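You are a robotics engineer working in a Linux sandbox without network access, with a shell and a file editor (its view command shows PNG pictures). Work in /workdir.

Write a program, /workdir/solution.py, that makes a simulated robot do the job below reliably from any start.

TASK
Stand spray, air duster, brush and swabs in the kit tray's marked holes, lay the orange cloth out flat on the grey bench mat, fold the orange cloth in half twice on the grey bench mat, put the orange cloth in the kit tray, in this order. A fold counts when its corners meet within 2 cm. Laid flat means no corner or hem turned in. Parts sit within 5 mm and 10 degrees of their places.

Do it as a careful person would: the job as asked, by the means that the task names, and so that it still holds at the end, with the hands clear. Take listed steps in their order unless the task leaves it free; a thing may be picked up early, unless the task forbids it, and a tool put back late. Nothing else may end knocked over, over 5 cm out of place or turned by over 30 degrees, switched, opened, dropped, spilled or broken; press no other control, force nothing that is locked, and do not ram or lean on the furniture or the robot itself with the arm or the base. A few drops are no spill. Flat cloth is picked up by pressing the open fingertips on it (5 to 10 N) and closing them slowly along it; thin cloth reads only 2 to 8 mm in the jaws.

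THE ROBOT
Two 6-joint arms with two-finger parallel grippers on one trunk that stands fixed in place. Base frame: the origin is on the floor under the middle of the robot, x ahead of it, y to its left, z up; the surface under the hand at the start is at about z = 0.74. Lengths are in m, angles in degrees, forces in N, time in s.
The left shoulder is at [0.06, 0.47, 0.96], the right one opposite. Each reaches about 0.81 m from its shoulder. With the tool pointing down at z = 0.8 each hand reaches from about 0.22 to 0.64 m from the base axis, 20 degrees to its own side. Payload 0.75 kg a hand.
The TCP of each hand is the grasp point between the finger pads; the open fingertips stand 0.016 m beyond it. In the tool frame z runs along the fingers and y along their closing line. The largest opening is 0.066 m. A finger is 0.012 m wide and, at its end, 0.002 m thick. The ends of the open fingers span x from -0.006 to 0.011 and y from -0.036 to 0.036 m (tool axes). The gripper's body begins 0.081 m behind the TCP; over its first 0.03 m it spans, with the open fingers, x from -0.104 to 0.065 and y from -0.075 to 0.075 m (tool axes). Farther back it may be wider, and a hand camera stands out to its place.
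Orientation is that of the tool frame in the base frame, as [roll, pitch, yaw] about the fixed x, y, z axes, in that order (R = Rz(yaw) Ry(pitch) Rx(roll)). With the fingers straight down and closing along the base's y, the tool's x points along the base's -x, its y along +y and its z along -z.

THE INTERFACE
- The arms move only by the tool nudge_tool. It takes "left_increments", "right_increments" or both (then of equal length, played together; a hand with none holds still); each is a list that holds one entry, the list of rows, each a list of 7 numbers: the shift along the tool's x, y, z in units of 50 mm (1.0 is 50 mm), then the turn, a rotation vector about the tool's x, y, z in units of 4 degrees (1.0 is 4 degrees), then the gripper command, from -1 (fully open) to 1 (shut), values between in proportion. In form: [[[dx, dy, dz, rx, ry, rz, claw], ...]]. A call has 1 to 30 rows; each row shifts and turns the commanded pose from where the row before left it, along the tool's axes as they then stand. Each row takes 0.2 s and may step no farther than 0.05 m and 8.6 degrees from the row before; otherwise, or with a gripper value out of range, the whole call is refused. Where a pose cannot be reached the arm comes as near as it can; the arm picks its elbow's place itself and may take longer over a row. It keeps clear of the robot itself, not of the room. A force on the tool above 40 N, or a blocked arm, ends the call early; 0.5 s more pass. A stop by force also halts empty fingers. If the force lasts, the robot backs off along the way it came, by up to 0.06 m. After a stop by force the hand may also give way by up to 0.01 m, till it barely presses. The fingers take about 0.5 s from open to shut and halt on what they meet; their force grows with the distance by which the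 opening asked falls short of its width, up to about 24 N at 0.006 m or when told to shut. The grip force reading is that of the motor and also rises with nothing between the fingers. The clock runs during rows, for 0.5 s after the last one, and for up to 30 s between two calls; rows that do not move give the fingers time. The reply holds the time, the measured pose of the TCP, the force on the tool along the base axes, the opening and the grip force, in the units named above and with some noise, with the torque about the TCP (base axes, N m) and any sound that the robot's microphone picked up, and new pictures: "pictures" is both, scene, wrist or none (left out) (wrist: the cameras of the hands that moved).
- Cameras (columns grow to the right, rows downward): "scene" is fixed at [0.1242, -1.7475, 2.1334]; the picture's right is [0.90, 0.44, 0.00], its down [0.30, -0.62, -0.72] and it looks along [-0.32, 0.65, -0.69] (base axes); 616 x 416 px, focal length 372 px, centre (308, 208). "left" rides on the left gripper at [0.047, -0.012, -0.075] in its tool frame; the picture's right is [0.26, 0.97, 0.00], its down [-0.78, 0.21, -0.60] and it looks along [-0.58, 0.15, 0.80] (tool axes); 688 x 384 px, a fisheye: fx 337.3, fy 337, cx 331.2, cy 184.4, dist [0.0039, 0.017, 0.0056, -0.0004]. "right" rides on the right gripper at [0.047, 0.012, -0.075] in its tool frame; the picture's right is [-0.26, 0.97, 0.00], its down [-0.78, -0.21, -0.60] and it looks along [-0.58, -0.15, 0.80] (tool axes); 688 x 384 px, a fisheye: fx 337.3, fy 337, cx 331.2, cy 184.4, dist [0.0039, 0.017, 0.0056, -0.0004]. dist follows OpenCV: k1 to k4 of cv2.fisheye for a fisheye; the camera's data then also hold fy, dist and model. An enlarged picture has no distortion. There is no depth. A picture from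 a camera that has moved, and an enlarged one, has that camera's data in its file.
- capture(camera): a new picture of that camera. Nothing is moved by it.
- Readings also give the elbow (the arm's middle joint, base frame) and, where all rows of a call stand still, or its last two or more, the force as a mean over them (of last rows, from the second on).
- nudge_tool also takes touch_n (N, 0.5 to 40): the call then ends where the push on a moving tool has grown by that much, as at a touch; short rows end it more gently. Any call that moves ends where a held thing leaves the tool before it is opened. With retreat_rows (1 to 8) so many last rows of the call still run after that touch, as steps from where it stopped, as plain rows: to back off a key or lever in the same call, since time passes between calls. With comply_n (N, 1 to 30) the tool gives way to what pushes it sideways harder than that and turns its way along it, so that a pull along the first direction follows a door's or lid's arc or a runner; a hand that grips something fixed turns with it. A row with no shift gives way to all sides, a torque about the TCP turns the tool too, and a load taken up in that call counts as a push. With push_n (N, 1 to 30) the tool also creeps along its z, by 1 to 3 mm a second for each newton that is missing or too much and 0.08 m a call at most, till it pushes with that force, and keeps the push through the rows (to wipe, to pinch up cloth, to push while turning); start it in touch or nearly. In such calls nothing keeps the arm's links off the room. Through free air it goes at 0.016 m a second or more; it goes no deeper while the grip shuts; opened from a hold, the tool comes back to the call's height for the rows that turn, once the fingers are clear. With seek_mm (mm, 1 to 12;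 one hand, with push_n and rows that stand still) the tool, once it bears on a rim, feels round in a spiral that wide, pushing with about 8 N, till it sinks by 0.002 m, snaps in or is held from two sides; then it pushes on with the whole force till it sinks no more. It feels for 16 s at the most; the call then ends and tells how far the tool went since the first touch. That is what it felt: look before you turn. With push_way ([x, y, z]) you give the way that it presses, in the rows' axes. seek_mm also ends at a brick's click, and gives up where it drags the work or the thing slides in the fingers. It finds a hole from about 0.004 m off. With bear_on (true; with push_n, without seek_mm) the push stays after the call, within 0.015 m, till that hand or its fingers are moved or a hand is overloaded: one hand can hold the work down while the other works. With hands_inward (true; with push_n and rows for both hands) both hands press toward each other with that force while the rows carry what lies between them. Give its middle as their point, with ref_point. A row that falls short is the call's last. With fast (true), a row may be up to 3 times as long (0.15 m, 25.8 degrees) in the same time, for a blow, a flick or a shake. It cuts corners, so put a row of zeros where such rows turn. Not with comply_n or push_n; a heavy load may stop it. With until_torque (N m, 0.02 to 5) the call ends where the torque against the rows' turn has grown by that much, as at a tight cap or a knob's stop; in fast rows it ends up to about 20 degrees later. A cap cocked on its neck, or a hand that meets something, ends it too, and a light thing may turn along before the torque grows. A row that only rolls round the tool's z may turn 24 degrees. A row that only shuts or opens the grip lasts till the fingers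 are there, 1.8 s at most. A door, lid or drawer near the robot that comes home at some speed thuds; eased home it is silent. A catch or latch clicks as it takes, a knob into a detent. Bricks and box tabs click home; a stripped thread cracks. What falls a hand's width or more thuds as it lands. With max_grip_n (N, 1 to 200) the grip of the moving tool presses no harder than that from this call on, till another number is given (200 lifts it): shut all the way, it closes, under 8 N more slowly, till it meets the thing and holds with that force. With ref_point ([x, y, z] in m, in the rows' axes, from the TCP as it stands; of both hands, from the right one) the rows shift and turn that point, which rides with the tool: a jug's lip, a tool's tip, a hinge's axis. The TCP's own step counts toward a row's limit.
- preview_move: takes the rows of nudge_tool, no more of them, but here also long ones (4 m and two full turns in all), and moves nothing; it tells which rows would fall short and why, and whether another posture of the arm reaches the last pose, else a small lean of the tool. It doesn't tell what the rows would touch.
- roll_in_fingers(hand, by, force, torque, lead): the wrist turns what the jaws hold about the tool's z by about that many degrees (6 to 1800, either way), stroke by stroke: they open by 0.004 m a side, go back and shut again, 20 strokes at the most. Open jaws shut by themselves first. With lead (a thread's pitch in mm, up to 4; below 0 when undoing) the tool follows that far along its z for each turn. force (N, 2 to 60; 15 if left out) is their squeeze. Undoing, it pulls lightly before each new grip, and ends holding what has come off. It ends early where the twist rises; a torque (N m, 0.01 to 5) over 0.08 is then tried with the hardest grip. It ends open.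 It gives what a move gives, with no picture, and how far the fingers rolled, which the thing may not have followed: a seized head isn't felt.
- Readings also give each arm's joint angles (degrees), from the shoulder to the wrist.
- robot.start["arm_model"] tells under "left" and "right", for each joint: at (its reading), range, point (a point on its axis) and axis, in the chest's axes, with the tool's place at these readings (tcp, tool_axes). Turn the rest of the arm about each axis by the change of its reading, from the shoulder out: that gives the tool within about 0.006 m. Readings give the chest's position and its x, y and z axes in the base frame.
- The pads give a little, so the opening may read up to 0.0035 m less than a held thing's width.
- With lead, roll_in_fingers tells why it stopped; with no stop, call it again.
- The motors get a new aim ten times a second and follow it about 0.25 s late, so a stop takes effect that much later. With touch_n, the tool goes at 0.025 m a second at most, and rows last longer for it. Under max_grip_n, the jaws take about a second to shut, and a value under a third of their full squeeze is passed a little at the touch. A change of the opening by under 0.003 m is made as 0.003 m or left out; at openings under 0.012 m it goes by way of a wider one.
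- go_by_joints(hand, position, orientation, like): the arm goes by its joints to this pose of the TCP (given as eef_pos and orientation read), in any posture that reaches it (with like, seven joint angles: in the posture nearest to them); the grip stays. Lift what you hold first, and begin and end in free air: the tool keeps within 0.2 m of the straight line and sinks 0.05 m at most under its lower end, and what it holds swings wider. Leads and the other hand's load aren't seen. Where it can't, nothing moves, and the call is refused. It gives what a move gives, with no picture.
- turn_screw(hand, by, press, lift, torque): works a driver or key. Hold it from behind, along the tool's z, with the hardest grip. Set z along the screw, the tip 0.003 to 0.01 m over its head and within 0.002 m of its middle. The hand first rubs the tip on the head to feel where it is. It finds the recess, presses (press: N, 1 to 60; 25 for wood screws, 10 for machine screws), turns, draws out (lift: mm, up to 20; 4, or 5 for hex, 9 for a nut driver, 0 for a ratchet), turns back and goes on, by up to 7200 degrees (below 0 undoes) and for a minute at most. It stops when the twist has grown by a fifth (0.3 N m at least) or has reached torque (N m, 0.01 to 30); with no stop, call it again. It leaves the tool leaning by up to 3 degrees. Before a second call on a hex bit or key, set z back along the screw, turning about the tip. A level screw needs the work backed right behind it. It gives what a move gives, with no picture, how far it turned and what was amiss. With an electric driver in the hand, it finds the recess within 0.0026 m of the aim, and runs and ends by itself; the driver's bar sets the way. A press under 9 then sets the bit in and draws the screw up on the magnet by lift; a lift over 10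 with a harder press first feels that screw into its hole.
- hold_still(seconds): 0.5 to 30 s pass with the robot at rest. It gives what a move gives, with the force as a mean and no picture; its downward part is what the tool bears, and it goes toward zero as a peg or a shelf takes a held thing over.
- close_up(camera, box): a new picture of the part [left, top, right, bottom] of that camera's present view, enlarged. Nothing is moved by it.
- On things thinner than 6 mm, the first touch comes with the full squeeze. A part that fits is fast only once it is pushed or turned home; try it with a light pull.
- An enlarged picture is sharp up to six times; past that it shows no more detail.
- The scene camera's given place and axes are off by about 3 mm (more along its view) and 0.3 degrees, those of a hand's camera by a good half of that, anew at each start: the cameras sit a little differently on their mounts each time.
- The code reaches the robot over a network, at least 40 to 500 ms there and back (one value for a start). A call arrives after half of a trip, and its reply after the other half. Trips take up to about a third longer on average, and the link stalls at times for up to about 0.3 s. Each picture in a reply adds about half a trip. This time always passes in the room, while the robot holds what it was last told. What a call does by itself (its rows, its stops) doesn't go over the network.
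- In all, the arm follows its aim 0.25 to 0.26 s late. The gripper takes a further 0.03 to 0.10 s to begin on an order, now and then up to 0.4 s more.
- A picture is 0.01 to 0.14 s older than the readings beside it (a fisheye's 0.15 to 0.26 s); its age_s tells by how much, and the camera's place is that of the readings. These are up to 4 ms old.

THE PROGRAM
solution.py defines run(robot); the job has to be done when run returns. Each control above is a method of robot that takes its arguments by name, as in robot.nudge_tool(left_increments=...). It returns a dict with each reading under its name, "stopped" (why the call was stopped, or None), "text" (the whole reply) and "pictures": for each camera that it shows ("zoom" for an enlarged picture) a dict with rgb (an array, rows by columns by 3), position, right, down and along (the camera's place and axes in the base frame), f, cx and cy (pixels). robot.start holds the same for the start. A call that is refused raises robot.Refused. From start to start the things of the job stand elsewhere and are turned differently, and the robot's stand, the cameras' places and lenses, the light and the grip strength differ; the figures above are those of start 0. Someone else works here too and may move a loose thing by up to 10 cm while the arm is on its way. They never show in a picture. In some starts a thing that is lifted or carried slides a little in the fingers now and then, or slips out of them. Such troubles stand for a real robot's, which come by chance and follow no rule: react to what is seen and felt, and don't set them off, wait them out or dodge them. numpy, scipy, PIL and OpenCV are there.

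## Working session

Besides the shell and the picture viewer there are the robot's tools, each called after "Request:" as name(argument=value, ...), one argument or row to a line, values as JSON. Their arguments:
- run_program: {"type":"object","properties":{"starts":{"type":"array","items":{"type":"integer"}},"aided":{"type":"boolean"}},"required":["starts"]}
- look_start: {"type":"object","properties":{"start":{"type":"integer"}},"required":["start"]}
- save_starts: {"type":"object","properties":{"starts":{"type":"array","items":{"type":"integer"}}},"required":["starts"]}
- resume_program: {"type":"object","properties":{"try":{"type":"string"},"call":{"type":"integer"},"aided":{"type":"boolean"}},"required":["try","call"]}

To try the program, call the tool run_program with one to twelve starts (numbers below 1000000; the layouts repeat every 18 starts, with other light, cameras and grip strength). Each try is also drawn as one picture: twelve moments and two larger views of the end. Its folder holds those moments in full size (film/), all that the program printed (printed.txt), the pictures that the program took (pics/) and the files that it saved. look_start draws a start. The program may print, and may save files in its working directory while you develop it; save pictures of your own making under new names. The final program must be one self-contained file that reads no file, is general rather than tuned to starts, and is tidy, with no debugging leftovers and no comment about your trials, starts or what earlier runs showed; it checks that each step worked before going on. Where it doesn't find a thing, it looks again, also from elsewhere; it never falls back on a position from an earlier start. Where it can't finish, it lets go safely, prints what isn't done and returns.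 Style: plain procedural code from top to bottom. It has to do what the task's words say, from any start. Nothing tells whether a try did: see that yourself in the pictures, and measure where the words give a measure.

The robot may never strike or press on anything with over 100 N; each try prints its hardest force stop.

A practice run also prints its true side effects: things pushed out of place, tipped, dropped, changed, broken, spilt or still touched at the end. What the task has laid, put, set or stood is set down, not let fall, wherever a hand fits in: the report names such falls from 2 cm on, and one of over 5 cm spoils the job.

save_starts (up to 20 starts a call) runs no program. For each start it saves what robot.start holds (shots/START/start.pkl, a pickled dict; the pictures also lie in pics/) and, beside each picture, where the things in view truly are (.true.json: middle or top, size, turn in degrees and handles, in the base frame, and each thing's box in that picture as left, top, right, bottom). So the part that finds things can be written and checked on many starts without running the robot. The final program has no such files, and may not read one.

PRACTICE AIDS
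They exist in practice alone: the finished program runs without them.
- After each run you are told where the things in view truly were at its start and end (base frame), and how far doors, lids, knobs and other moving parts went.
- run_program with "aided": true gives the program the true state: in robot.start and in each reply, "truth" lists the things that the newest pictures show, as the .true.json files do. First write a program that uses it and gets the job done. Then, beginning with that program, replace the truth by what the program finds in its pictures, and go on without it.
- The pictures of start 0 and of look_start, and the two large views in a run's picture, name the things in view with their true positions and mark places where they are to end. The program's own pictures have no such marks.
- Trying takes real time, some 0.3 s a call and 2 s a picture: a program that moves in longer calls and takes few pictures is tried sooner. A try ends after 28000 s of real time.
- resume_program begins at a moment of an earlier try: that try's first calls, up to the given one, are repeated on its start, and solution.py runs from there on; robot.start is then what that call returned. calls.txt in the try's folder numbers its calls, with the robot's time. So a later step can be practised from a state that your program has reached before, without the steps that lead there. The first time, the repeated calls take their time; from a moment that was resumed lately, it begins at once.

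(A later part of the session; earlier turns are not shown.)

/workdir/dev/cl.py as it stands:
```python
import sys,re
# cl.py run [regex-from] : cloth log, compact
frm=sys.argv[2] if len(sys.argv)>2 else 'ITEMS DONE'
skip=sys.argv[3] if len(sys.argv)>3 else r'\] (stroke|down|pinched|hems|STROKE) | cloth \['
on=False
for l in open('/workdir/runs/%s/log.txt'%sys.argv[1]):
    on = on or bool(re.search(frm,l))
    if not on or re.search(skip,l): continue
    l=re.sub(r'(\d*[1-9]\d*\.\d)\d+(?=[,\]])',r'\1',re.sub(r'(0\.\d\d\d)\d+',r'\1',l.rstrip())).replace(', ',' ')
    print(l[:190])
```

```bash
cd /workdir && cat dev/src/p65*.py dev/src/p60*.py
```

```text
# ---------------------------------------------------------------- handling cloth
# Here a hand's place is that of its fingertips, with the tool's axes.

FINGERTIP = np.array([0.0035, 0, TIP])
WRIST_POINTS = box_points((-0.03, 0.03), (-0.03, 0.03), (-0.23, -0.11))[::3]
ABOVE_ALL = 0.90
PINCH = 0.045


def tip(hand):
    position, axes = pose(hand)
    return position + axes @ FINGERTIP


def tip_pose(point, axes):
    return np.asarray(point, float) - axes @ FINGERTIP, axes


def leaning(hand, point, axes):
    """The pose with the fingertips at a point and the tool leant toward the shoulder no more than reach asks."""
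    hinge = np.cross(unit(at_height(point - SHOULDER[hand], 0)), UP)
    options = []
    for lean in np.radians(sorted(range(-30, 76, 2), key=lambda angle: abs(angle - 0.1))):
        goal = tip_pose(point, turn(hinge * lean) @ axes)
        options.append((ease(hand, *goal), goal))
        if options[-1][0] > 2:
            break
    return max(options, key=lambda option: option[0])[1]


def glide(paths, step=0.035, rest=0):
    """Takes the fingertips of one hand or both through lists of places, leaning the tools as reach asks."""
    last = {hand: (tip(hand), pose(hand)[1]) for hand in paths}
    poses = {hand: [] for hand in paths}
    for goals in zip(*paths.values()):
        goals = {hand: (np.asarray(point, float), axes) for hand, (point, axes) in zip(paths, goals)}
        count = 1 + int(max(max(norm(point - last[hand][0]) / (1.9 * step),
                                norm(tool_angles(hand, axes) - tool_angles(hand, last[hand][1])) / 14)
                            for hand, (point, axes) in goals.items()))
        for hand, goal in goals.items():
            poses[hand] += [leaning(hand, *each) for each in between(hand, last[hand], goal, np.arange(1, count + 1) / count)]
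        last = goals
    for _ in range(4):
        stopped = move(poses, step, rest)
        if not stopped:
            return
        # Cloth that shifts in the jaws ends a call, though it may well be held still.
        if "left the tool" not in stopped:
            break
        done = np.argmin(sum(norm([position - pose(hand)[0] for position, _ in path]) for hand, path in poses.items()))
        poses = {hand: path[done:] for hand, path in poses.items()}
    raise Missed(stopped)


def steer(paths, step=0.025):
    """Like glide, but step by step, each making up for what the joints' friction held back."""
    last = {hand: (tip(hand), pose(hand)[1]) for hand in paths}
    for goals in zip(*paths.values()):
        goals = dict(zip(paths, goals))
        count = 1 + int(max(max(norm(point - last[hand][0]) / step, norm(turn_between(last[hand][1], axes)) / 0.12)
                            for hand, (point, axes) in goals.items()))
        for share in np.arange(1, count + 1) / count:
            rows = {}
            for hand, goal in goals.items():
                wanted = motor_pose(hand, *leaning(hand, *between(hand, last[hand], goal, [share])[0]))
                rows[hand] = rows_toward(hand, wanted, world.jaws[hand])
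            stopped = send(rows)
            if stopped and "left the tool" not in stopped:
                raise Missed(stopped)
        pat("steer")  #DEV
        last = goals


def rows_toward(hand, wanted, width, least=2):
    """Rows that shift and turn the command by as much as the reading is off a pose in motor terms."""
    (position, axes), now = world.command[hand], reading(hand)
    shift, twist = wanted[0] - now[0], turn_between(now[1], wanted[1])
    count = max(least, 1 + int(max(norm(shift) / 0.04, norm(twist) / 0.13)))
    return [(position + part * shift, turn(part * twist) @ axes, world.jaws[hand] + part * (width - world.jaws[hand]))
            for part in np.arange(1, count + 1) / count]


def hands_gap(left, right):
    clouds = [swept(np.vstack([hand_points(0.03)[::2], WRIST_POINTS]), [each])[0] for each in (left, right)]
    return norm(clouds[0][:, None] - clouds[1]).min()


def watching(hand, centre, distance):
    """A place from which the hand's camera has a point in the middle of what the fingers leave free."""
    hinge = np.cross(unit(at_height(centre - SHOULDER[hand], 0) - [0.1, 0, 0]), UP)
    for lean in range(14, 50, 2):
        axes = turn(hinge * np.radians(lean)) @ tool(-10 * SIDE[hand])
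        position = centre - axes @ (CAMERA + [-0.1 * distance, 0, distance])
        if ease(hand, position, axes) > 3:
            break
    return position + axes @ FINGERTIP, axes


def watch(centre, distance, hands=HANDS):
    """Pictures of a place on the bench from above."""
    paths = {}
    for hand in hands:
        world.jaws[hand] = OPEN
        paths[hand] = [(at_height(tip(hand), max(tip(hand)[2], ABOVE_ALL)), pose(hand)[1]),
                       watching(hand, at_height(centre, TABLE) + [0, 0.045 * SIDE[hand], 0], distance)]
    glide(paths, 0.045, rest=2)
    return [look(hand, OVERVIEW) for hand in hands]


def see_cloth(centre, layers=1, distance=0.47):
    """The cloth's silhouette; where it isn't wholly in view, the hands look from elsewhere too."""
    views = []
    for places in (STOCK_LOOKS, SURVEY[1:5], SECOND_SURVEY):
        DEV.tag = "layers%d" % layers  #DEV
        views += watch(centre, distance)
        DEV.tag = ""  #DEV
        shape = silhouette(views, TABLE + 0.004 * layers)
        if shape is None:
            views += look_round(places)
            shape = silhouette(views, TABLE + 0.004 * layers)
        if shape is not None:
            report(shape)  #DEV
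            if shape.whole or places is SECOND_SURVEY:
                return shape
            centre, distance = shape.middle, 0.5
    raise Failed("the orange cloth was not found")


def bear_down(hands, newtons):
    """Lowers the fingertips until they press with about this force."""
    for _ in range(12):
        rows = {}
        for hand in hands:
            short = newtons - force(hand)[2]
            if short > 0.2 * newtons:
                position, axes = world.command[hand]
                way = UP + 0.5 * unit(at_height(position - SHOULDER[hand], 0)) * (short > 2.5 and force(hand)[2] > 2.5)
                rows[hand] = [(position - way * min(0.004, short * 0.0006), axes, world.jaws[hand])]
        if not rows:
            return
        send(rows)


def hover(goals, z):
    """Brings the fingertips to just over their places, from straight above."""
    paths = {}
    for hand, (point, axes) in goals.items():
        level = max(tip(hand)[2], z + 0.02) if norm((tip(hand) - point)[:2]) < 0.07 else ABOVE_ALL
        paths[hand] = [(at_height(tip(hand), max(tip(hand)[2], level)), pose(hand)[1]),
                       (at_height(point, min(level, ABOVE_ALL)), axes), (at_height(point, min(level, z + 0.05)), axes)]
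    glide(paths, 0.04)
    poses = {hand: tip_pose(at_height(point, z), axes) for hand, (point, axes) in goals.items()}
    stopped = move({hand: [(position + 0.008 * UP, axes)] for hand, (position, axes) in poses.items()}, 0.02)
    if stopped or move({hand: [(position + (position - pose(hand)[0]) * [1, 1, 0], axes)]
                        for hand, (position, axes) in poses.items()}, 0.02):
        raise Missed("the way down to the cloth is blocked")


def shut(hands, push):
    """Shuts the jaws slowly while they press on the cloth."""
    for _ in range(4):
        bear_down(hands, push)
        widths = [*np.arange(max(opening(hand) for hand in hands) - 0.005, 0.011, -0.005), 0.0]
        if not send({hand: [(*world.command[hand], width) for width in widths] for hand in hands}):
            return


def holds_cloth(hand):
    return 0.0012 < opening(hand) < 0.03


def pinch(goals, width=PINCH, push=9, layers=1):
    """Pinches up the cloth at the given places and lifts it a little."""
    for more in range(3):
        for hand in goals:
            world.jaws[hand] = min(width + 0.007 * more, OPEN)
        hover(goals, TABLE + 0.006 * layers)
        bear_down(goals, push + 2 * more)
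        log("down", [(hand, (tip(hand) - at_height(goals[hand][0], TABLE)) * 1000, force(hand)[2]) for hand in goals])  #DEV
        shut(goals, push + 2 * more)
        glide({hand: [(tip(hand) + 0.025 * UP, axes)] for hand, (_, axes) in goals.items()}, 0.012)
        log("pinched", [opening(hand) for hand in goals])  #DEV
        goals = {hand: goal for hand, goal in goals.items() if not holds_cloth(hand)}
        if not goals:
            return
    raise Missed("the cloth could not be pinched")


def open_gently(hands, width):
    for hand in hands:
        world.jaws[hand] = max(opening(hand), 0.008)
    set_jaws({hand: width for hand in hands}, rows=round(width / 0.007))


def unpinch(hands, width=0.035, back=0.05):
    """Opens the jaws and draws them back, then up, off the cloth."""
    open_gently(hands, width)
    glide({hand: [(tip(hand) - back * pose(hand)[1][:, 2] + (0.055 - back) * UP, pose(hand)[1])] for hand in hands}, 0.015)


# How a folded cloth is scooped: how far the lower fingertip is under its edge, the opening, and the tool's lean.
SCOOP = [(-0.01, 0.05, 26), (0.0, 0.042, 28), (0.009, 0.033, 30), (0.018, 0.023, 32), (0.027, 0.013, 32)]
DEEP_SCOOP = [(-0.008, 0.064, 38), (0.006, 0.06, 38), (0.019, 0.05, 38), (0.031, 0.037, 38), (0.042, 0.02, 38)]


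def scoop(hand, edge, outward, steps, sway=0.0):
    """Takes all layers at an edge: one fingertip slides under them along the mat while the other comes down on top.

    Swaying along the edge lets the hems ride up the finger instead of being pushed ahead of it.
    """
    places = [(edge - under * outward + (width / 2 + 0.001) * (np.sin(np.radians(lean)) * UP - np.cos(np.radians(lean)) * outward),
               tool(bearing(outward * SIDE[hand]) - 90, 0, -SIDE[hand] * lean)) for under, width, lean in steps]
    poses = [motor_pose(hand, *tip_pose(*place)) for place in places]
    # Going away from the shoulder, the fingertip would dig in unless it is eased.
    aside = np.cross(UP, outward)
    offsets = np.outer([-1, 0, 1, 0] * 3, sway * (aside * np.sign(aside[0]) + 0.25 * UP))
    world.jaws[hand] = steps[0][1]
    hover({hand: places[0]}, places[0][0][2] + 0.003)
    for before, (position, axes), (_, width, _) in zip(poses, poses[1:], steps[1:]):
        bear_down([hand], 4)
        height = reading(hand)[0][2] + position[2] - before[0][2]
        if sway:
            start, wide = world.command[hand], world.jaws[hand]
            goal = at_height(position, start[0][2] + position[2] - before[0][2])
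            send({hand: [(start[0] + share * (goal - start[0]) + offset, axes, wide + share * (width - wide))
                         for share, offset in zip(np.arange(1, 13) / 12, offsets)]})
        else:
            send({hand: rows_toward(hand, (at_height(position, height), axes), width, 3)})
        log("scoop", round(float(force(hand)[2]), 1), "lower tip", ((tip(hand) - edge + pose(hand)[1][:, 1] * (opening(hand) / 2 + 0.001) * -np.sign(pose(hand)[1][2, 1])) * 1000).round(1))  #DEV
        if getattr(DEV, "scoop_film", 0): look(hand, (200, 60, 480, 300))  #DEV
    set_jaws({hand: 0.0}, rest=2)
    if getattr(DEV, "scoop_film", 0): look(hand, (200, 60, 480, 300))  #DEV
    log("scooped", opening(hand), (tip(hand) - edge) * 1000)  #DEV
    if not holds_cloth(hand):
        raise Missed("the folded cloth could not be taken")


def stroke(plan, width, layers=1, step=0.04):
    """Slides the fingertips of one hand or both from a start to an end, pressing lightly. They stay down."""
    for hand in plan:
        world.jaws[hand] = width
    hover({hand: (start, axes) for hand, (start, _, axes) in plan.items()}, TABLE + 0.003 * (layers + 1))
    for _ in range(10):
        bear_down(plan, 4)
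        paths = {}
        log("stroke", [(((end - tip(hand))[:2] * 1000).round(1).tolist(), round(float(tip(hand)[2]) * 1000, 1), float(force(hand)[2])) for hand, (_, end, _) in plan.items()], truth_now() if layers > 1 else "")  #DEV
        for hand, (start, end, _) in plan.items():
            way, rest = unit(end - start), at_height(end - tip(hand), 0)
            if rest @ way > 0.1 * norm(end - start):
                position, axes = true_pose(hand, *world.command[hand])
                shift = way * min(rest @ way + 0.001, step) + 0.7 * (rest - way * (rest @ way))
                paths[hand] = [(position + shift + np.clip(force(hand)[2] - 6, 0, 5) * 0.0006 * UP, axes)]
        if not paths or move(paths, 0.01):
            return


def drop_cloth():
    """Lowers whatever cloth is still held as far as there is room, and lets go of it."""
    for hand in HANDS:
        if world.jaws[hand] == 0:
            for drop in np.arange(tip(hand)[2] - TABLE - 0.03, 0, -0.02):
                goal = leaning(hand, tip(hand) - drop * UP, pose(hand)[1])
                if ease(hand, *goal) > 0 and route_margin(hand, [pose(hand), goal], hand_points(OPEN), None) > -0.01:
                    move({hand: [goal]}, 0.02)
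                    break
    set_jaws({hand: max(world.jaws[hand], PINCH) for hand in HANDS}, rows=3)


def feasible(hand, poses, width):
    """Whether a hand with this opening can take these poses, clear of everything but the cloth."""
    return (min(ease(hand, position + lift * UP, axes) for position, axes in poses for lift in (0, 0.02)) > 3
            and room(swept(np.vstack([hand_points(width), WRIST_POINTS]), poses)).min() > 0.012)


def pinches(hand, shape, point, hem):
    """Ways to pinch the cloth close to a point of its outline, the best first: those that close across the hem."""
    near = level_grid(point[:2] - 0.06, point[:2] + 0.06, TABLE, CELL).reshape(-1, 3)
    found = []
    for yaw in np.arange(-165, 166, 15) - 45 * SIDE[hand]:
        half = heading(yaw + 90) * PINCH / 2
        fits = near[np.minimum(depth_in(shape, near + half), depth_in(shape, near - half)) > 0.009]
        if not len(fits):
            continue
        centre = fits[np.argmin(norm(fits - point))]
        for pitch in (0, 10, -10, 20, -20, 30, 40):
            goal = tip_pose(centre, tool(yaw, pitch))
            if feasible(hand, [goal], PINCH + 0.01):
                cost = (norm(centre - point) + 0.025 * (heading(yaw + 90) @ unit(hem)) ** 2 + 0.0001 * abs(pitch - 5)
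                        + 0.00008 * max(0, abs(yaw + 45 * SIDE[hand]) - 60))
                found.append(Bag(cost=cost, point=centre, yaw=yaw, axes=goal[1], tips=(centre + half, centre - half)))
                break
    return sorted(found, key=lambda each: each.cost)


def abreast(frame, way, holds):
    """Paths for both hands along a frame's x, one to each side.

    A row of the way: x, z, half their span, and the pitch; x and pitch are for both hands or a pair.
    """
    return {hand: [(to_base(frame, (np.resize(x, 2)[index], SIDE[hand] * half, z)),
                    turn(UP * frame[2]) @ turn((0, -np.radians(np.resize(pitch, 2)[index]), 0)) @ holds[hand])
                   for x, z, half, pitch in way] for index, hand in enumerate(HANDS)}


def carry_cloth(frame, way, holds, step=0.03, rest=0):
    glide(abreast(frame, way, holds), step, rest)
    log("carried", [opening(hand) for hand in HANDS], [(tip(hand) * 1000).round().astype(int).tolist() for hand in HANDS], truth_now())  #DEV


# ---------------------------------------------------------------- seeing the cloth

CLOTH = 0.315
CELL = 0.002
OVERVIEW = (40, 0, 630, 60)


def silhouette(views, z):
    """The cloth's outline at a height, anticlockwise and a cell apart, with how far inside it each cell is; or None."""
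    reach = np.add(MAT_HALF, 0.1)
    grid = level_grid(world.mat[:2] - reach, world.mat[:2] + reach, z, CELL)
    votes, seen = cloth_votes(views, grid)
    mask = cv2.morphologyEx((votes > 0.7).astype(np.uint8), cv2.MORPH_OPEN, np.ones((3, 3)))
    contours = cv2.findContours(mask, cv2.RETR_EXTERNAL, cv2.CHAIN_APPROX_NONE)[0]
    contour = max(contours, key=cv2.contourArea, default=None)
    if contour is None or cv2.contourArea(contour) * CELL ** 2 < 0.002:
        return None
    mask = cv2.drawContours(np.zeros_like(mask), [contour], -1, 1, -1)
    points = gaussian_filter1d(grid[contour[:, 0, 1], contour[:, 0, 0]], 0.8, axis=0, mode="wrap")
    if np.cross(points, np.roll(points, -1, 0))[:, 2].sum() < 0:
        points = points[::-1]
    lengths = np.cumsum(norm(points - np.roll(points, 1, 0)))
    outline = np.column_stack([np.interp(np.arange(0, lengths[-1], CELL), lengths, part, period=lengths[-1])
                               for part in (*points.T[:2], np.full(len(points), TABLE))])
    return Bag(outline=outline, origin=grid[0, 0], depth=cv2.distanceTransform(mask, cv2.DIST_L2, 5) * CELL,
               middle=at_height(grid[mask > 0].mean(0), TABLE), cover=mask.sum() * (CELL / CLOTH) ** 2,
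               whole=seen[cv2.dilate(mask, np.ones((7, 7))) > 0].all(), z=z)


def depth_in(shape, points):
    return sample(shape.depth, (points - shape.origin)[..., 1::-1] / CELL)


def bends(shape, arm):
    """By how many degrees the outline turns left at each point, between stretches of this length."""
    ahead, behind = (np.roll(shape.outline, -way * round(arm / CELL), 0) - shape.outline for way in (1, -1))
    return np.degrees(np.arctan2(np.cross(ahead, behind)[:, 2], -(ahead * behind).sum(1)))


def squareness(shape):
    """How much each point of the outline is like a corner of the cloth lying flat, from 0 to 1."""
    return np.exp(-sum(((bends(shape, arm) - angle) / 30) ** 2 for arm, angle in ((0.014, 80), (0.04, 87))))


def likely_hems(shape):
    """Stretches of the outline that may be hems, the likeliest first: their two ends and their length."""
    bend, square, count = bends(shape, 0.018), squareness(shape), len(shape.outline)
    tips = np.flatnonzero((bend > 40) & (bend == maximum_filter1d(bend, 21, mode="wrap")))
    stretches = [(first, last, 0.0) for first, last in permutations(tips, 2)]
    stretches += [(tip - back, tip - back + 100, 0.03) for tip in tips for back in (0, 100)]
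    hems = []
    for first, last, doubt in stretches:
        ends = np.array([first, last]) % count
        chord, arc = norm(np.subtract(*shape.outline[ends])), (last - first) % count * CELL
        if 0.1 < chord < CLOTH + 0.03 and arc < CLOTH + 0.07:
            score = chord - 0.7 * (arc - chord) - 3 * max(chord - CLOTH - 0.008, 0) + 0.03 * square[ends].sum() - doubt
            hems.append(Bag(score=score, ends=shape.outline[ends], length=min(arc + 0.015, CLOTH)))
    return sorted(hems, key=lambda hem: -hem.score)


def four_corners(shape):
    """The outline as a quadrangle, from the near right corner on: corners, sides, and how it departs from them."""
    angle = (cv2.minAreaRect(shape.outline[:, :2].astype(np.float32))[2] + 45) % 90 - 45
    indices = [np.argmax(shape.outline @ heading(angle + way)) for way in (225, 315, 45, 135)]
    corners = shape.outline[indices]
    sides = np.roll(corners, -1, 0) - corners
    bulges = [np.cross(np.roll(shape.outline, -first, 0)[:(last - first) % len(shape.outline) + 1] - corner, unit(side))[:, 2]
              for first, last, corner, side in zip(indices, np.roll(indices, -1), corners, sides)]
    return Bag(corners=corners, turned=angle, sides=norm(sides), diagonals=norm(corners[:2] - corners[2:]),
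               bends=maximum_filter1d(bends(shape, 0.016), 5, mode="wrap")[indices],
               dent=-min(map(min, bulges)), bulge=max(map(max, bulges)))
```

```bash
cd /workdir && cat dev/src/p70*.py dev/src/p80*.py
```

```text
# ---------------------------------------------------------------- laying the cloth out

def tray_side():
    """The y of the tray's left side."""
    return to_base(world.tray, box_points(*((-half, half) for half in TRAY_HALF), (0, 0)))[:, 1].max()


def work_centre():
    return np.array([0.42, max(0.0, tray_side() + 0.23), TABLE])


def plan_lift(shape, hem):
    """The best pinches for both hands at the ends of a stretch of the outline, or None."""
    plans = []
    for ends in (hem.ends, hem.ends[::-1]):
        if abs(90 - bearing(ends[0] - ends[1]) % 360) > 120 and bearing(ends[0] - ends[1]) % 360 < 330:
            continue
        ways = [pinches(hand, shape, end, ends[0] - ends[1])[:10] for hand, end in zip(HANDS, ends)]
        for grips in sorted(product(*ways), key=lambda pair: pair[0].cost + pair[1].cost):
            across = grips[0].point - grips[1].point
            swing = (270 - bearing(across)) % 360 - 180
            if (all(abs(grip.yaw + swing + 45 * SIDE[hand]) < 135 for hand, grip in zip(HANDS, grips))
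                    and hands_gap(*(tip_pose(grip.point, grip.axes) for grip in grips)) > 0.03):
                outward = np.cross(across, UP) @ (shape.middle - grips[0].point) < 0
                span = min(norm(first - second) for first in grips[0].tips for second in grips[1].tips)
                plans.append(Bag(grips=dict(zip(HANDS, grips)), swing=swing, outward=outward,
                                 half=(span + hem.length - norm(ends[0] - ends[1])) / 2 + 0.005,
                                 loss=0.5 * (grips[0].cost + grips[1].cost) + 0.0001 * abs(swing) + 0.012 * outward))
                break
    return min(plans, key=lambda plan: plan.loss, default=None)


def lift_and_lay(plan):
    """Hangs the cloth from both hands and draws it out over the mat, with the held hem leading."""
    pinch({hand: (grip.point, grip.axes) for hand, grip in plan.grips.items()})
    glide({hand: [(at_height(grip.point, ABOVE_ALL), grip.axes)] for hand, grip in plan.grips.items()}, 0.03)
    holds = {hand: tool(grip.yaw + plan.swing) for hand, grip in plan.grips.items()}
    frame, half = (0.0, work_centre()[1], 0.0), plan.half
    aside = frame[1] - half - SHOULDER["right"][1]
    if plan.outward:
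        far = min(0.61, SHOULDER["right"][0] + np.sqrt(0.68 ** 2 - aside ** 2))
        hang = [(0.40, 0.99, half - 0.01, 0), (0.25, 1.05, half, 0)]
        lay = [(0.29, 1.02, half, 0), (0.34, 0.97, half, 0), (far - 0.1, 0.83, half, 15), (far, 0.762, half, 25)]
    else:
        far = min(0.66, SHOULDER["right"][0] + np.sqrt(0.715 ** 2 - aside ** 2))
        near = max(0.28, world.mat[0] - MAT_HALF[0] + 0.065)
        hang = [(0.45, 1.0, half - 0.01, 0), (far, 1.05, half, 30)]
        lay = [(far - 0.06, 1.015, half, 25), (near + 0.12, 0.84, half, 0), (near + 0.045, 0.785, half, -20),
               (near, 0.762, half, -25)]
    carry_cloth(frame, hang, holds, rest=2)
    film((0.48, frame[1], 0.9), tag="hang")  #DEV
    carry_cloth(frame, lay, holds)
    unpinch(HANDS, 0.03)
    return to_base(frame, [(lay[-1][0], side * half, TABLE) for side in (1, -1)])


def plan_stroke(shape):
    """The longest way to draw the open cloth along by the corners of its near or its far hem, or None."""
    form = four_corners(shape)
    if shape.cover < 0.83 or form.sides.min() < 0.25 or abs(form.turned) > 15:
        return None
    along = unit(form.corners[1:3].sum(0) - form.corners[::3].sum(0))
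    for length, (way, ends) in product((0.08, 0.065, 0.05, 0.035), ((1, [2, 1]), (-1, [3, 0]))):
        corners, plan = form.corners[ends], {}
        for hand, corner in zip(HANDS, corners):
            outward = np.cross(UP, along) * SIDE[hand]
            near = level_grid(corner[:2] - 0.05, corner[:2] + 0.05, TABLE, CELL).reshape(-1, 3)
            start = near[np.argmin(norm(near - corner + 0.018 * (way * along + outward)) + (depth_in(shape, near) < 0.015))]
            end = corners.mean(0) + length * way * along + (CLOTH / 2 + 0.004) * outward + start - corner
            for pitch, yaw in product(way * np.array([10, 20, 30]), SIDE[hand] * np.array([0, -30, -60])):
                axes = tool(yaw, pitch)
                if hand not in plan and feasible(hand, [tip_pose(point, axes) for point in np.linspace(start, end, 3)], 0.02):
                    plan[hand] = start, end, axes
        if (len(plan) == 2 and norm(corners[0] - corners[1]) > 0.275 and form.bends[ends].min() > 50
                and within_mat([end for _, end, _ in plan.values()], 0.035)):
            return plan
    return None


def stroke_out(plan):
    """Slides the cloth along under the fingertips, which pulls out ripples and unrolls what is tucked under behind."""
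    stroke(plan, 0.014)
    glide({hand: [(tip(hand) + 0.05 * UP, axes)] for hand, (_, _, axes) in plan.items()}, 0.02)


def draw(shape, point, end):
    """Draws a point of the cloth's outline to another place with one hand. Returns whether a hand could."""
    for hand in sorted(HANDS, key=lambda hand: norm(end - SHOULDER[hand])):
        for grip in pinches(hand, shape, point, np.zeros(3))[:1] if norm((end - SHOULDER[hand])[:2]) < 0.68 else ():
            log("fetch", hand, grip.point, end)  #DEV
            park(OTHER[hand])
            pinch({hand: (grip.point, grip.axes)})
            end = end + grip.point - point
            high = ABOVE_ALL if room(np.linspace(grip.point, end, 12) + 0.04 * UP).min() < 0.06 else TABLE + 0.04
            glide({hand: [(at_height(grip.point, high), grip.axes), (at_height(end, high), grip.axes),
                          (at_height(end, TABLE + 0.018), grip.axes)]}, 0.025)
            unpinch([hand])
            return True
    return False


def free_hem(shape, hems):
    """Draws one of these hems along by its end to where both hands can take it. Returns whether that was possible."""
    for length, hem, way in product((0.03, 0.06, 0.09), hems, (1, -1)):
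        first, last = hem.ends[::way]
        shift = length * unit(first - last)
        there = Bag(depth=shape.depth, origin=shape.origin + shift, middle=shape.middle + shift)
        end = first + shift + 0.02 * unit(shift)
        if (within_mat(end, 0.03) and room(end + 0.05 * UP) > 0.04 and plan_lift(there, Bag(ends=hem.ends + shift, length=hem.length))
                and draw(shape, first, end)):
            return True
    return False


def fetch(shape):
    """Draws the cloth toward the middle of the free mat. Returns whether a hand could get at it."""
    centre = work_centre()
    shift = centre - shape.middle
    return any(draw(shape, point, np.clip(point + shift, (0.3, centre[1] - 0.12, 0), (0.55, centre[1] + 0.2, 1)))
               for point in sorted(shape.outline[::12], key=lambda point: -point @ shift))


def within_mat(points, margin=0.0):
    return (abs(to_frame(world.mat, points)[..., :2]) < np.subtract(MAT_HALF, margin)).all()


def on_mat(shape):
    return within_mat(shape.outline) and room(shape.outline + 0.01 * UP).min() > 0


def lies_flat(shape, slack):
    """Whether the cloth lies square to the robot as a full square, with no corner or hem turned in."""
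    form = four_corners(shape)
    return (on_mat(shape) and abs(form.turned) < 20
            and shape.cover > 0.95 - 2 * slack and form.bends.min() > 61 - 500 * slack and form.dent < 0.012 + slack
            and form.sides.min() > CLOTH - 0.013 - slack and form.diagonals.min() > np.sqrt(2) * CLOTH - 0.014 - slack)


def lay_anew(shape, tried):
    """Lifts the cloth by its likeliest hem and lays it, or else fetches it nearer. Returns where the held hem lies."""
    hems = likely_hems(shape)
    # A stretch that was held last time, or missed, without the cloth coming open is less likely a hem.
    for hem in hems:
        hem.score -= (norm(tried[:, :, None] - hem.ends).min(1).max(1) < 0.07).sum() * (0.08 if shape.cover < 0.85 else 0.02)
    hems = sorted(hems, key=lambda hem: -hem.score)[:5]
    value, plan = -1, None
    for hem in hems:
        option = plan_lift(shape, hem) if hem.score - 0.03 > value else None
        if option and hem.score - option.loss > value:
            value, plan = hem.score - option.loss, option
    log("hems", [(round(float(each.score), 3), each.ends[:, :2].round(3).tolist()) for each in hems[:3]], value, plan and (round(float(plan.swing)), bool(plan.outward), float(plan.half), [(g.point[:2].round(3).tolist(), int(g.yaw)) for g in plan.grips.values()]))  #DEV
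    if plan is None or (value < hems[0].score - 0.09 and not world.fetched):
        better = [hem for hem in hems if hem.score > max(value + 0.08, 0.27)]
        moved = not world.fetched and free_hem(shape, better)
        world.fetched = True
        if moved or ((plan is None or norm(shape.middle - work_centre()) > 0.06) and fetch(shape)):
            return tried[:0]
        if plan is None:
            raise Failed("no hand can get at the orange cloth")
    world.fetched = False
    try:
        return lift_and_lay(plan)[None]
    except Missed as trouble:
        log("MISSED", trouble)  #DEV
        drop_cloth()
        return np.vstack([tried, [[grip.point for grip in plan.grips.values()]]])


def lay_out(shape):
    """Lays the cloth anew and strokes it out until it is flat. Returns its silhouette."""
    # If the cloth lies folded already, its near side is no hem.
    tried, strokes, world.fetched = four_corners(shape).corners[None, ::3], 0, False
    for attempt in range(30):
        if lies_flat(shape, 0.001 * np.clip(attempt - 5, 0, 8)) and len(plan_first_fold(shape)) == 2:
            return shape
        DEV.attempts = getattr(DEV, "attempts", 0) + 1  #DEV
        if DEV.attempts > DEV.cap: break  #DEV
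        plan = plan_stroke(shape) if strokes < 3 else None
        try:
            if plan:
                strokes += 1
                log("STROKE", [(a[:2].round(3).tolist(), b[:2].round(3).tolist(), tool_angles(h, c).round().tolist()) for h, (a, b, c) in plan.items()])  #DEV
                stroke_out(plan)
            else:
                strokes, tried = 0, lay_anew(shape, tried)
        except Missed as trouble:
            log("MISSED", trouble)  #DEV
            drop_cloth()
        shape = see_cloth(work_centre())
    raise Failed("the orange cloth could not be laid out flat")


# ---------------------------------------------------------------- folding

def on_outline(shape, point, way):
    """Where the outline crosses the line that goes from inside through a point."""
    line = point + np.arange(-0.03, 0.03, 0.0005)[:, None] * way
    return line[max(np.count_nonzero(depth_in(shape, line) > CELL / 2) - 1, 0)]


def side_middles(shape):
    """The middles of the outline's left and right side, and the direction from the left to the right one."""
    corners = four_corners(shape).corners
    rightward = unit(corners[:2].sum(0) - corners[2:].sum(0))
    return on_outline(shape, corners[2:].mean(0), -rightward), on_outline(shape, corners[:2].mean(0), rightward), rightward


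def plan_first_fold(shape):
    """The pinches at the middles of the left and the right hem, as far as the hands can get there."""
    *middles, rightward = side_middles(shape)
    plan = {}
    for (hand, middle), pitch in product(zip(HANDS, middles), (8, 16, 24, 32)):
        inward = SIDE[hand] * rightward
        point, axes = middle + 0.018 * inward, tool(bearing(inward), pitch)
        if hand not in plan and feasible(hand, [tip_pose(point, axes)], 0.05):
            plan[hand] = point, axes
    return plan


# The way of the fingertips as they lay the hanging halves down toward the robot: x, z and pitch.
FIRST_LAY = [(0.52, 0.895, 15), (0.39, 0.775, 28), (0.355, 0.755, 30), (0.325, 0.748, 30)]


def fold_first(shape):
    """Lifts the cloth by both ends of its middle line and lays it as a strip, closed toward the robot.

    Returns its silhouette.
    """
    plan = plan_first_fold(shape)
    pinch(plan, 0.05)
    holds, half = {hand: tool(-90 * SIDE[hand], 8) for hand in HANDS}, CLOTH / 2 - 0.011
    left, right = (plan[hand][0] for hand in HANDS)
    here = (*(left + right)[:2] / 2, np.radians(bearing(left - right) - 90))
    there = (0.0, min(max(0.085, tray_side() + 0.265), world.mat[1] + MAT_HALF[1] - 0.175), 0.0)
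    carry_cloth(here, [(0, 0.84, half, 0), (0, 0.91, half, 0)], holds, 0.025)
    carry_cloth(there, [(x, 0.935, half, 15) for x in (0.555, 0.535)], holds, 0.025)
    steer(abreast(there, [(x, z, half, pitch) for x, z, pitch in FIRST_LAY], holds))
    unpinch(HANDS, 0.03, back=0.02)
    return see_cloth((0.40, there[1]), 2, 0.42)


def folded_once(shape):
    form = four_corners(shape)
    return (on_mat(shape) and abs(form.sides[1::2] - CLOTH).max() < 0.014 and 0.14 < form.sides[::2].min()
            and form.sides[::2].max() < 0.169 and form.dent < 0.014 and form.bulge < 0.022 and abs(form.turned) < 12)


def lead_upper_layer(shape):
    """Strokes the strip's upper layer a little to the right.

    It will be the inner one of the second fold and so come out longer; this shares that between both ends.
    """
    rightward = side_middles(shape)[2]
    start = four_corners(shape).corners[1] - 0.045 * rightward - 0.04 * np.cross(UP, rightward)
    axes = leaning("right", start, tool(bearing(-rightward), 10))[1]
    stroke({"right": (start, start + LEAD * rightward, axes)}, 0.05, 2, 0.007)
    glide({"right": [(tip("right") + 0.04 * UP, axes)]}, 0.02)


def flap_length():
    """How far the end of the strip stands up beyond the left hand's fingertips, as the right hand's camera sees it."""
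    axes, beside = pose("left")[1], np.outer((-1, 1), np.arange(0.02, 0.031, 0.002)).reshape(-1, 1)
    points = tip("left") - np.arange(-0.02, 0.06, 0.001)[:, None, None] * axes[:, 2] + beside * axes[:, 0]
    lengths = 0.001 * (cloth_votes([look("right", WIDE)], points)[0] > 0.5).sum(0) - 0.02
    log("flap", lengths * 1000)  #DEV
    return lengths.mean()


LEAD = 0.008
# The way of the fingertips that carry the strip's left end over: how far before its right end, z, and the
# tool's lean. On the way down, the length of the flap is added.
UP_AND_OVER = [(0.277, 0.78, 30), (0.24, 0.815, 22), (0.165, 0.835, 15)]
DOWN_AGAIN = [(0.075, 0.815, 10), (0.027, 0.785, 5), (0.005, 0.765, 0)]
OFF = [(0.01, 0.775, 0), (-0.008, 0.82, 0)]


def fold_second(shape):
    """Folds the strip's left half over the right one. Returns the square's silhouette."""
    def along(way, more=0.0):
        return {"left": [(at_height(end - (before + more) * rightward, z), tool(bearing(-rightward) - 90, 0, -lean))
                         for before, z, lean in way]}

    order_y()  #DEV
    if LEAD:
        lead_upper_layer(shape)
        shape = see_cloth(shape.middle, 2, 0.42)
    order_y()  #DEV
    start, end, rightward = side_middles(shape)
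    log("ends", start, end)  #DEV
    glide({"right": [(at_height(end + 0.14 * rightward, 0.95), tool(bearing(-rightward), 48))]}, 0.045)
    scoop("left", start, -rightward, SCOOP)
    end = end + np.cross(UP, rightward) * ((tip("left") - start) @ np.cross(UP, rightward))
    pat("scooped")  #DEV
    steer(along(UP_AND_OVER), 0.03)
    steer(along(DOWN_AGAIN, np.clip(flap_length(), 0.012, 0.045)), 0.03)
    film(end + [0, 0.06, 0.04], 0.13)  #DEV
    open_gently(["left"], 0.03)
    pat("opened")  #DEV
    glide(along(OFF), 0.015)
    pat("off")  #DEV
    film(end + [0, 0.06, 0.04], 0.13)  #DEV
    corner, axes = end - 0.04 * np.cross(UP, rightward), tool(bearing(-rightward) - 180)
    world.jaws["left"] = 0.045
    glide({"left": [(at_height(corner - 0.075 * rightward, z), axes) for z in (0.83, SWEEP + 0.006)]}, 0.03)
    steer({"left": [(at_height(corner - before * rightward, SWEEP), axes) for before in (0.06, 0.0)]}, 0.02)
    return see_cloth(end - 0.08 * rightward, 3, 0.34)


SWEEP = TABLE + 0.03


def folded_twice(shape):
    form = four_corners(shape)
    return (0.135 < form.sides.min() and form.sides.max() < 0.172 and form.diagonals.max() < 0.232
            and max(form.dent, form.bulge) < 0.016)


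# ---------------------------------------------------------------- putting the cloth in the tray

# The way of the fingertips in the tray's frame, over its left wall and down into the basin, with the tool's lean.
INTO_TRAY = [((-0.015, 0.15, 0.82), -15, 38), ((-0.03, 0.06, 0.83), -3, 38),
             ((-0.028, -0.01, 0.82), 3, 38), ((-0.024, -0.037, 0.795), 4, 36), ((-0.024, -0.034, 0.762), 4, 34)]
STOW_AT = 0.017
SWAY = 0.012


def stowed(shape):
    """Whether the cloth lies in the tray's basin, still folded."""
    return basin_depth(shape.outline).min() > -0.008 and 0.22 < shape.cover < 0.3 and four_corners(shape).sides.max() < 0.18


def draw_into_tray(shape):
    """Takes the folded cloth by its right side and draws it low over the tray's wall.

    It stays flat that way, so its layers keep their places. Returns whether it lies well.
    """
    hand, (_, edge, ahead) = "right", side_middles(shape)
    park("left")
    scoop(hand, edge + STOW_AT * np.cross(UP, ahead), ahead, DEEP_SCOOP, SWAY)
    pat("scooped")  #DEV
    path = [(to_base(world.tray, point), tool(yaw + np.degrees(world.tray[2]), 0, lean)) for point, yaw, lean in INTO_TRAY]
    path.insert(0, (at_height(tip(hand) + 0.03 * unit(path[0][0] - tip(hand)), tip(hand)[2] + 0.02), pose(hand)[1]))
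    steer({hand: path}, 0.03)
    film((world.tray[0] - 0.03, world.tray[1], 0.78), 0.15, "down")  #DEV
    open_gently([hand], 0.03)
    pat("opened")  #DEV
    glide({hand: [(tip(hand) - 0.05 * pose(hand)[1][:, 2] + 0.005 * UP, pose(hand)[1])]}, 0.015)
    pat("off")  #DEV
    views = watch(to_base(world.tray, (-0.04, 0.06, 0)), 0.4, [hand])
    film((world.tray[0] - 0.03, world.tray[1], 0.78), 0.15, "end")  #DEV
    shape = silhouette(views, TABLE + 0.016)
    report(shape)  #DEV
    pat("end")  #DEV
    return shape is not None and stowed(shape)


# ---------------------------------------------------------------- the job

def fold_and_stow(shape):
    """One go at folding the flat cloth twice and putting it in the tray. Returns whether all of that came out true."""
    shape = fold_first(shape)
    log("FOLDED1", folded_once(shape))  #DEV
    order_y()  #DEV
    if not folded_once(shape):
        return False
    shape = fold_second(shape)
    pat("mat")  #DEV
    film(shape.middle + 0.02 * UP, 0.12, "square")  #DEV
    log("FOLDED2", on_mat(shape), folded_twice(shape))  #DEV
    if not (on_mat(shape) and folded_twice(shape)):
        return False
    world.done += 1
    return draw_into_tray(shape)


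def put_cloth_away():
    world.heap = []
    park(*HANDS)
    for _ in range(6):
        world.done = len(ITEMS)
        shape = lay_out(see_cloth(work_centre()))
        world.done += 1
        log("FLAT")  #DEV
        try:
            if fold_and_stow(shape):
                log("END")  #DEV
                return
        except Missed as trouble:
            log("MISSED", trouble)  #DEV
            drop_cloth()
    raise Failed("the orange cloth did not keep its folds")


def let_go_of_all():
    for hand in list(world.held):
        put_down(hand)
        world.jaws[hand] = OPEN
        move({hand: [pose(hand)]}, rest=3)
    drop_cloth()


def run(robot):
    robot = Spy(robot)  #DEV
    begin(robot)
    steps = ["stand the %s in its hole" % name for name in ITEMS]
    steps += ["lay the cloth out flat", "fold it twice", "put it in the kit tray"]
    try:
        take_stock(calibrate())
        log('calibrated', world.debug, world.mat, world.tray); pickle.dump((world.error, world.mat, world.tray, world.cast), open('cal.pkl', 'wb'))  #DEV
        for name in ITEMS:
            stand_item(name)
            world.done += 1
        log('ITEMS DONE')  #DEV
        put_cloth_away()
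    except (Failed, robot.Refused) as trouble:
        log('FAILED', trouble)  #DEV
        print("Stopped because %s. Not done: %s." % (trouble, "; ".join(steps[world.done:])))
        let_go_of_all()
    park(*HANDS)
```

```bash
cd /workdir && cat dev/r_fold2.py && cat dev/build.py && cat dev/src/../spy.py 2>/dev/null | head -200; ls dev; cat dev/sum.sh dev/st.sh
```

```text
def run(robot):
    resumed(robot)
    stock()
    v = variant()
    globals().update({k: x for k, x in v.items() if k.isupper()})
    if 'order' in v: DEV.order = v['order']
    DEV.scoop_film = v.get("film", 0)
    try:
        if v['begin'] == 1:
            shape = fold_first(see_cloth(work_centre()))
        if v['begin'] == 2:
            shape = see_cloth((0.40, max(0.08, tray_side() + 0.26)), 2, 0.42)
        if v['begin'] <= 2:
            log('FOLDED1', folded_once(shape))
            shape = fold_second(shape)
            pat('mat')
            film(shape.middle + 0.02 * UP, 0.12)
        else:
            shape = see_cloth((0.39, max(0.0, tray_side() + 0.18)), 3, 0.34)
        log('FOLDED2', folded_twice(shape))
        if v.get('stow', 1):
            log("END", draw_into_tray(shape))
    except Failed as e:
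        print('FAILED', e); log('FAILED', e)
import sys, glob, os
# build.py out [final] extra_files...
out=sys.argv[1]; final='final' in sys.argv
extra=[a for a in sys.argv[2:] if a!='final']
txt=''.join(open(f).read() for f in sorted(glob.glob('/workdir/dev/src/p*.py')))
if final:
    txt=''.join(l for l in txt.splitlines(True) if '#DEV' not in l).rstrip()+'\n'
else:
    txt+=open('/workdir/dev/devtools.py').read()
txt+=''.join('\n'+open(f).read() for f in extra)
compile(txt,out,'exec')
open(out,'w').write(txt)
an1.py
an10.py
an11.py
an12.py
an13.py
an14.py
an15.py
an16.py
an17.py
an18.py
an19.py
an2.py
an20.py
an21.py
an22.py
an23.py
an24.py
an25.py
an26.py
an27.py
an28.py
an29.py
an3.py
an30.py
an31.py
an32.py
an33.py
an34.py
an35.py
an36.py
an37.py
an38.py
an39.py
an4.py
an40.py
an5.py
an6.py
an7.py
an8.py
an9.py
ba.pkl
ba2.pkl
base0.py
build.py
cache
cl.py
devtools.py
e1.py
e10.py
e11.py
e12.py
e13.py
e14.py
e15.py
e16.py
e17.py
e18.py
e19.py
e2.py
e20.py
e21.py
e22.py
e23.py
e24.py
e25.py
e26.py
e27.py
e28.py
e29.py
e3.py
e30.py
e31.py
e32.py
e33.py
e34.py
e35.py
e36.py
e37.py
e38.py
e39.py
e4.py
e40.py
e41.py
e5.py
e6.py
e7.py
e8.py
e9.py
edges.py
ex.py
ex2.py
ex3.py
fit6.pkl
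flip.py
geo.py
lg.py
lib.py
looks.py
m.png
m2.png
mont.py
off.py
queue.txt
r_all.py
r_cloth.py
r_drop.py
r_fold2.py
scenes0.png
scenes1.png
shp.py
src
src_0900
src_1020
src_1130
st.sh
steer.py
sum.sh
t_cal.py
t_map.py
t_reach.py
tags.py
tips.py
wr0.png
x0.pkl
x15.pkl
x6.pkl
# per-run summary of the cloth part
for r in "$@"; do for d in /workdir/runs/$r; do n=$(basename $d); echo "== $n"; python3 /workdir/dev/cl.py $n "ITEMS DONE|FAILED" '\] (stroke|down|pinched|hems|carried|scoop|ends|PAT (steer|opened|off|scooped)|TEXT) | cloth \[|left the tool' | awk '/FLAT/{f=1} /SEEN/&&!f{printf "%s ", $5; next} /TRUE/&&!f{next} /STROKE/{printf "S "; next} /fetch/{printf "F "; next} {print}' | grep -v "TRUE" | sed 's/tips .*//' | cut -c1-150; done; done
# compact stow log
for r in "$@"; do echo "== $r"; python3 /workdir/dev/cl.py $r "FOLDED2" | grep -v "TRUE\|FOLDED2\|PAT off\|PAT opened" | awk '/PAT steer/{n++; if(n==3||n>=5)print; next}{print}' | sed 's/tips \[\[[0-9 -]*\]//' | cut -c1-130; done
```

```bash
cd /workdir && sh dev/sum.sh "111_*" | cut -c1-260 | head -120
```

```text
== 111_start0
[235 278] ITEMS DONE
0.30 0.72 0.93 S 0.99 S 1.03 [303 391] FLAT
[328 423] FAILED give rows for one hand or as many for the one as for the other
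== 111_start11
[270 336] ITEMS DONE
0.29 0.72 0.86 0.74 0.92 S 0.92 S 0.98 [381 540] FLAT
[409 576] FAILED give rows for one hand or as many for the one as for the other
== 111_start12
[217 296] ITEMS DONE
0.35 0.97 S 1.02 [262 385] FLAT
[292 441] SEEN cover 0.52 mid [392 57] sides [154 317 155 317] diag [349 356] bends [75 71 67 79] dent 1 bulge 6 turn 0
[292 441] FOLDED1 True
[292 441] STRIP upper-lower right [1 4 6] left [3 4 5] ORDER [1 2 3 0]
[292 441] STRIP upper-lower right [1 4 6] left [3 4 5] ORDER [1 2 3 0]
[310 465] SEEN cover 0.52 mid [391 55] sides [153 317 152 317] diag [347 357] bends [66 70 71 78] dent 1 bulge 5 turn -1
[310 465] STRIP upper-lower right [1 2 6] left [4 1 6] ORDER [1 2 3 0]
[321 480] STOP stopped in row 3 (left hand): the force on the tool passed its limit at 40 N (the readings are from after the stop); the commanded pose
[326 488] scooped 0.004 [5.2 -30.6 6.8]
[334 496] flap [13.0 13.0 12.0 12.0 12.0 12.0 14.0 15.0 17.0 19.0 21.0 22.0]
[352 528] SEEN cover 0.27 mid [393 -30] sides [154 153 157 154] diag [221 217] bends [57 69 66 64] dent 2 bulge 11 turn 1
[352 528] PAT mat K [468 -102 753] x [-5 -4 8 2] y [-6 -5 -1 12] z [3 9 16 24] SPREAD 19 0.27 0.772 
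[353 528] FOLDED2 True True
[370 560] scooped 0.012 [7.6 54.6 7.7]
[395 594] SEEN cover 0.27 mid [366 -407] sides [151 159 156 152] diag [204 232] bends [63 85 54 63] dent 3 bulge 10 turn -4
[395 594] PAT end K [424 -491 765] x [-8 -6 5 10] y [-2 -8 -4 13] z [7 31 34 29] SPREAD 27 0.25 0.782 
[395 594] END
== 111_start7
[247 319] ITEMS DONE
0.34 0.86 S 1.02 [295 403] FLAT
[325 456] SEEN cover 0.51 mid [396 86] sides [149 319 142 314] diag [347 349] bends [70 73 74 80] dent 2 bulge 9 turn 0
[325 456] FOLDED1 True
[325 456] STRIP upper-lower right [1 0 6] left [1 2 6] ORDER [1 2 3 0]
[325 456] STRIP upper-lower right [1 0 6] left [1 2 6] ORDER [1 2 3 0]
[345 480] SEEN cover 0.50 mid [396 83] sides [148 318 141 313] diag [344 350] bends [78 73 72 85] dent 1 bulge 10 turn 0
[345 480] STRIP upper-lower right [2 -2 5] left [2 -1 5] ORDER [1 2 3 0]
[357 500] scooped 0.007 [-4.0 -35.2 5.5]
[365 508] flap [28.0 28.0 28.0 28.0 28.0 28.0 30.0 30.0 30.0 30.0 30.0 29.0]
[384 538] SEEN cover 0.27 mid [396 -5] sides [159 159 159 147] diag [222 219] bends [79 81 72 61] dent 2 bulge 8 turn -3
[384 538] PAT mat K [464 -82 754] x [1 4 0 -5] y [4 2 -10 3] z [3 8 20 25] SPREAD 14 0.27 0.773 
[385 538] FOLDED2 True True
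[401 566] scooped 0.013 [11.3 52.4 5.6]
[424 594] SEEN cover 0.28 mid [414 -303] sides [145 177 159 150] diag [222 223] bends [73 62 67 64] dent 3 bulge 9 turn 0
[424 594] PAT end K [477 -383 754] x [2 -1 -1 -1] y [17 -5 -14 3] z [7 7 14 27] SPREAD 31 0.26 0.781 
[424 594] END
```

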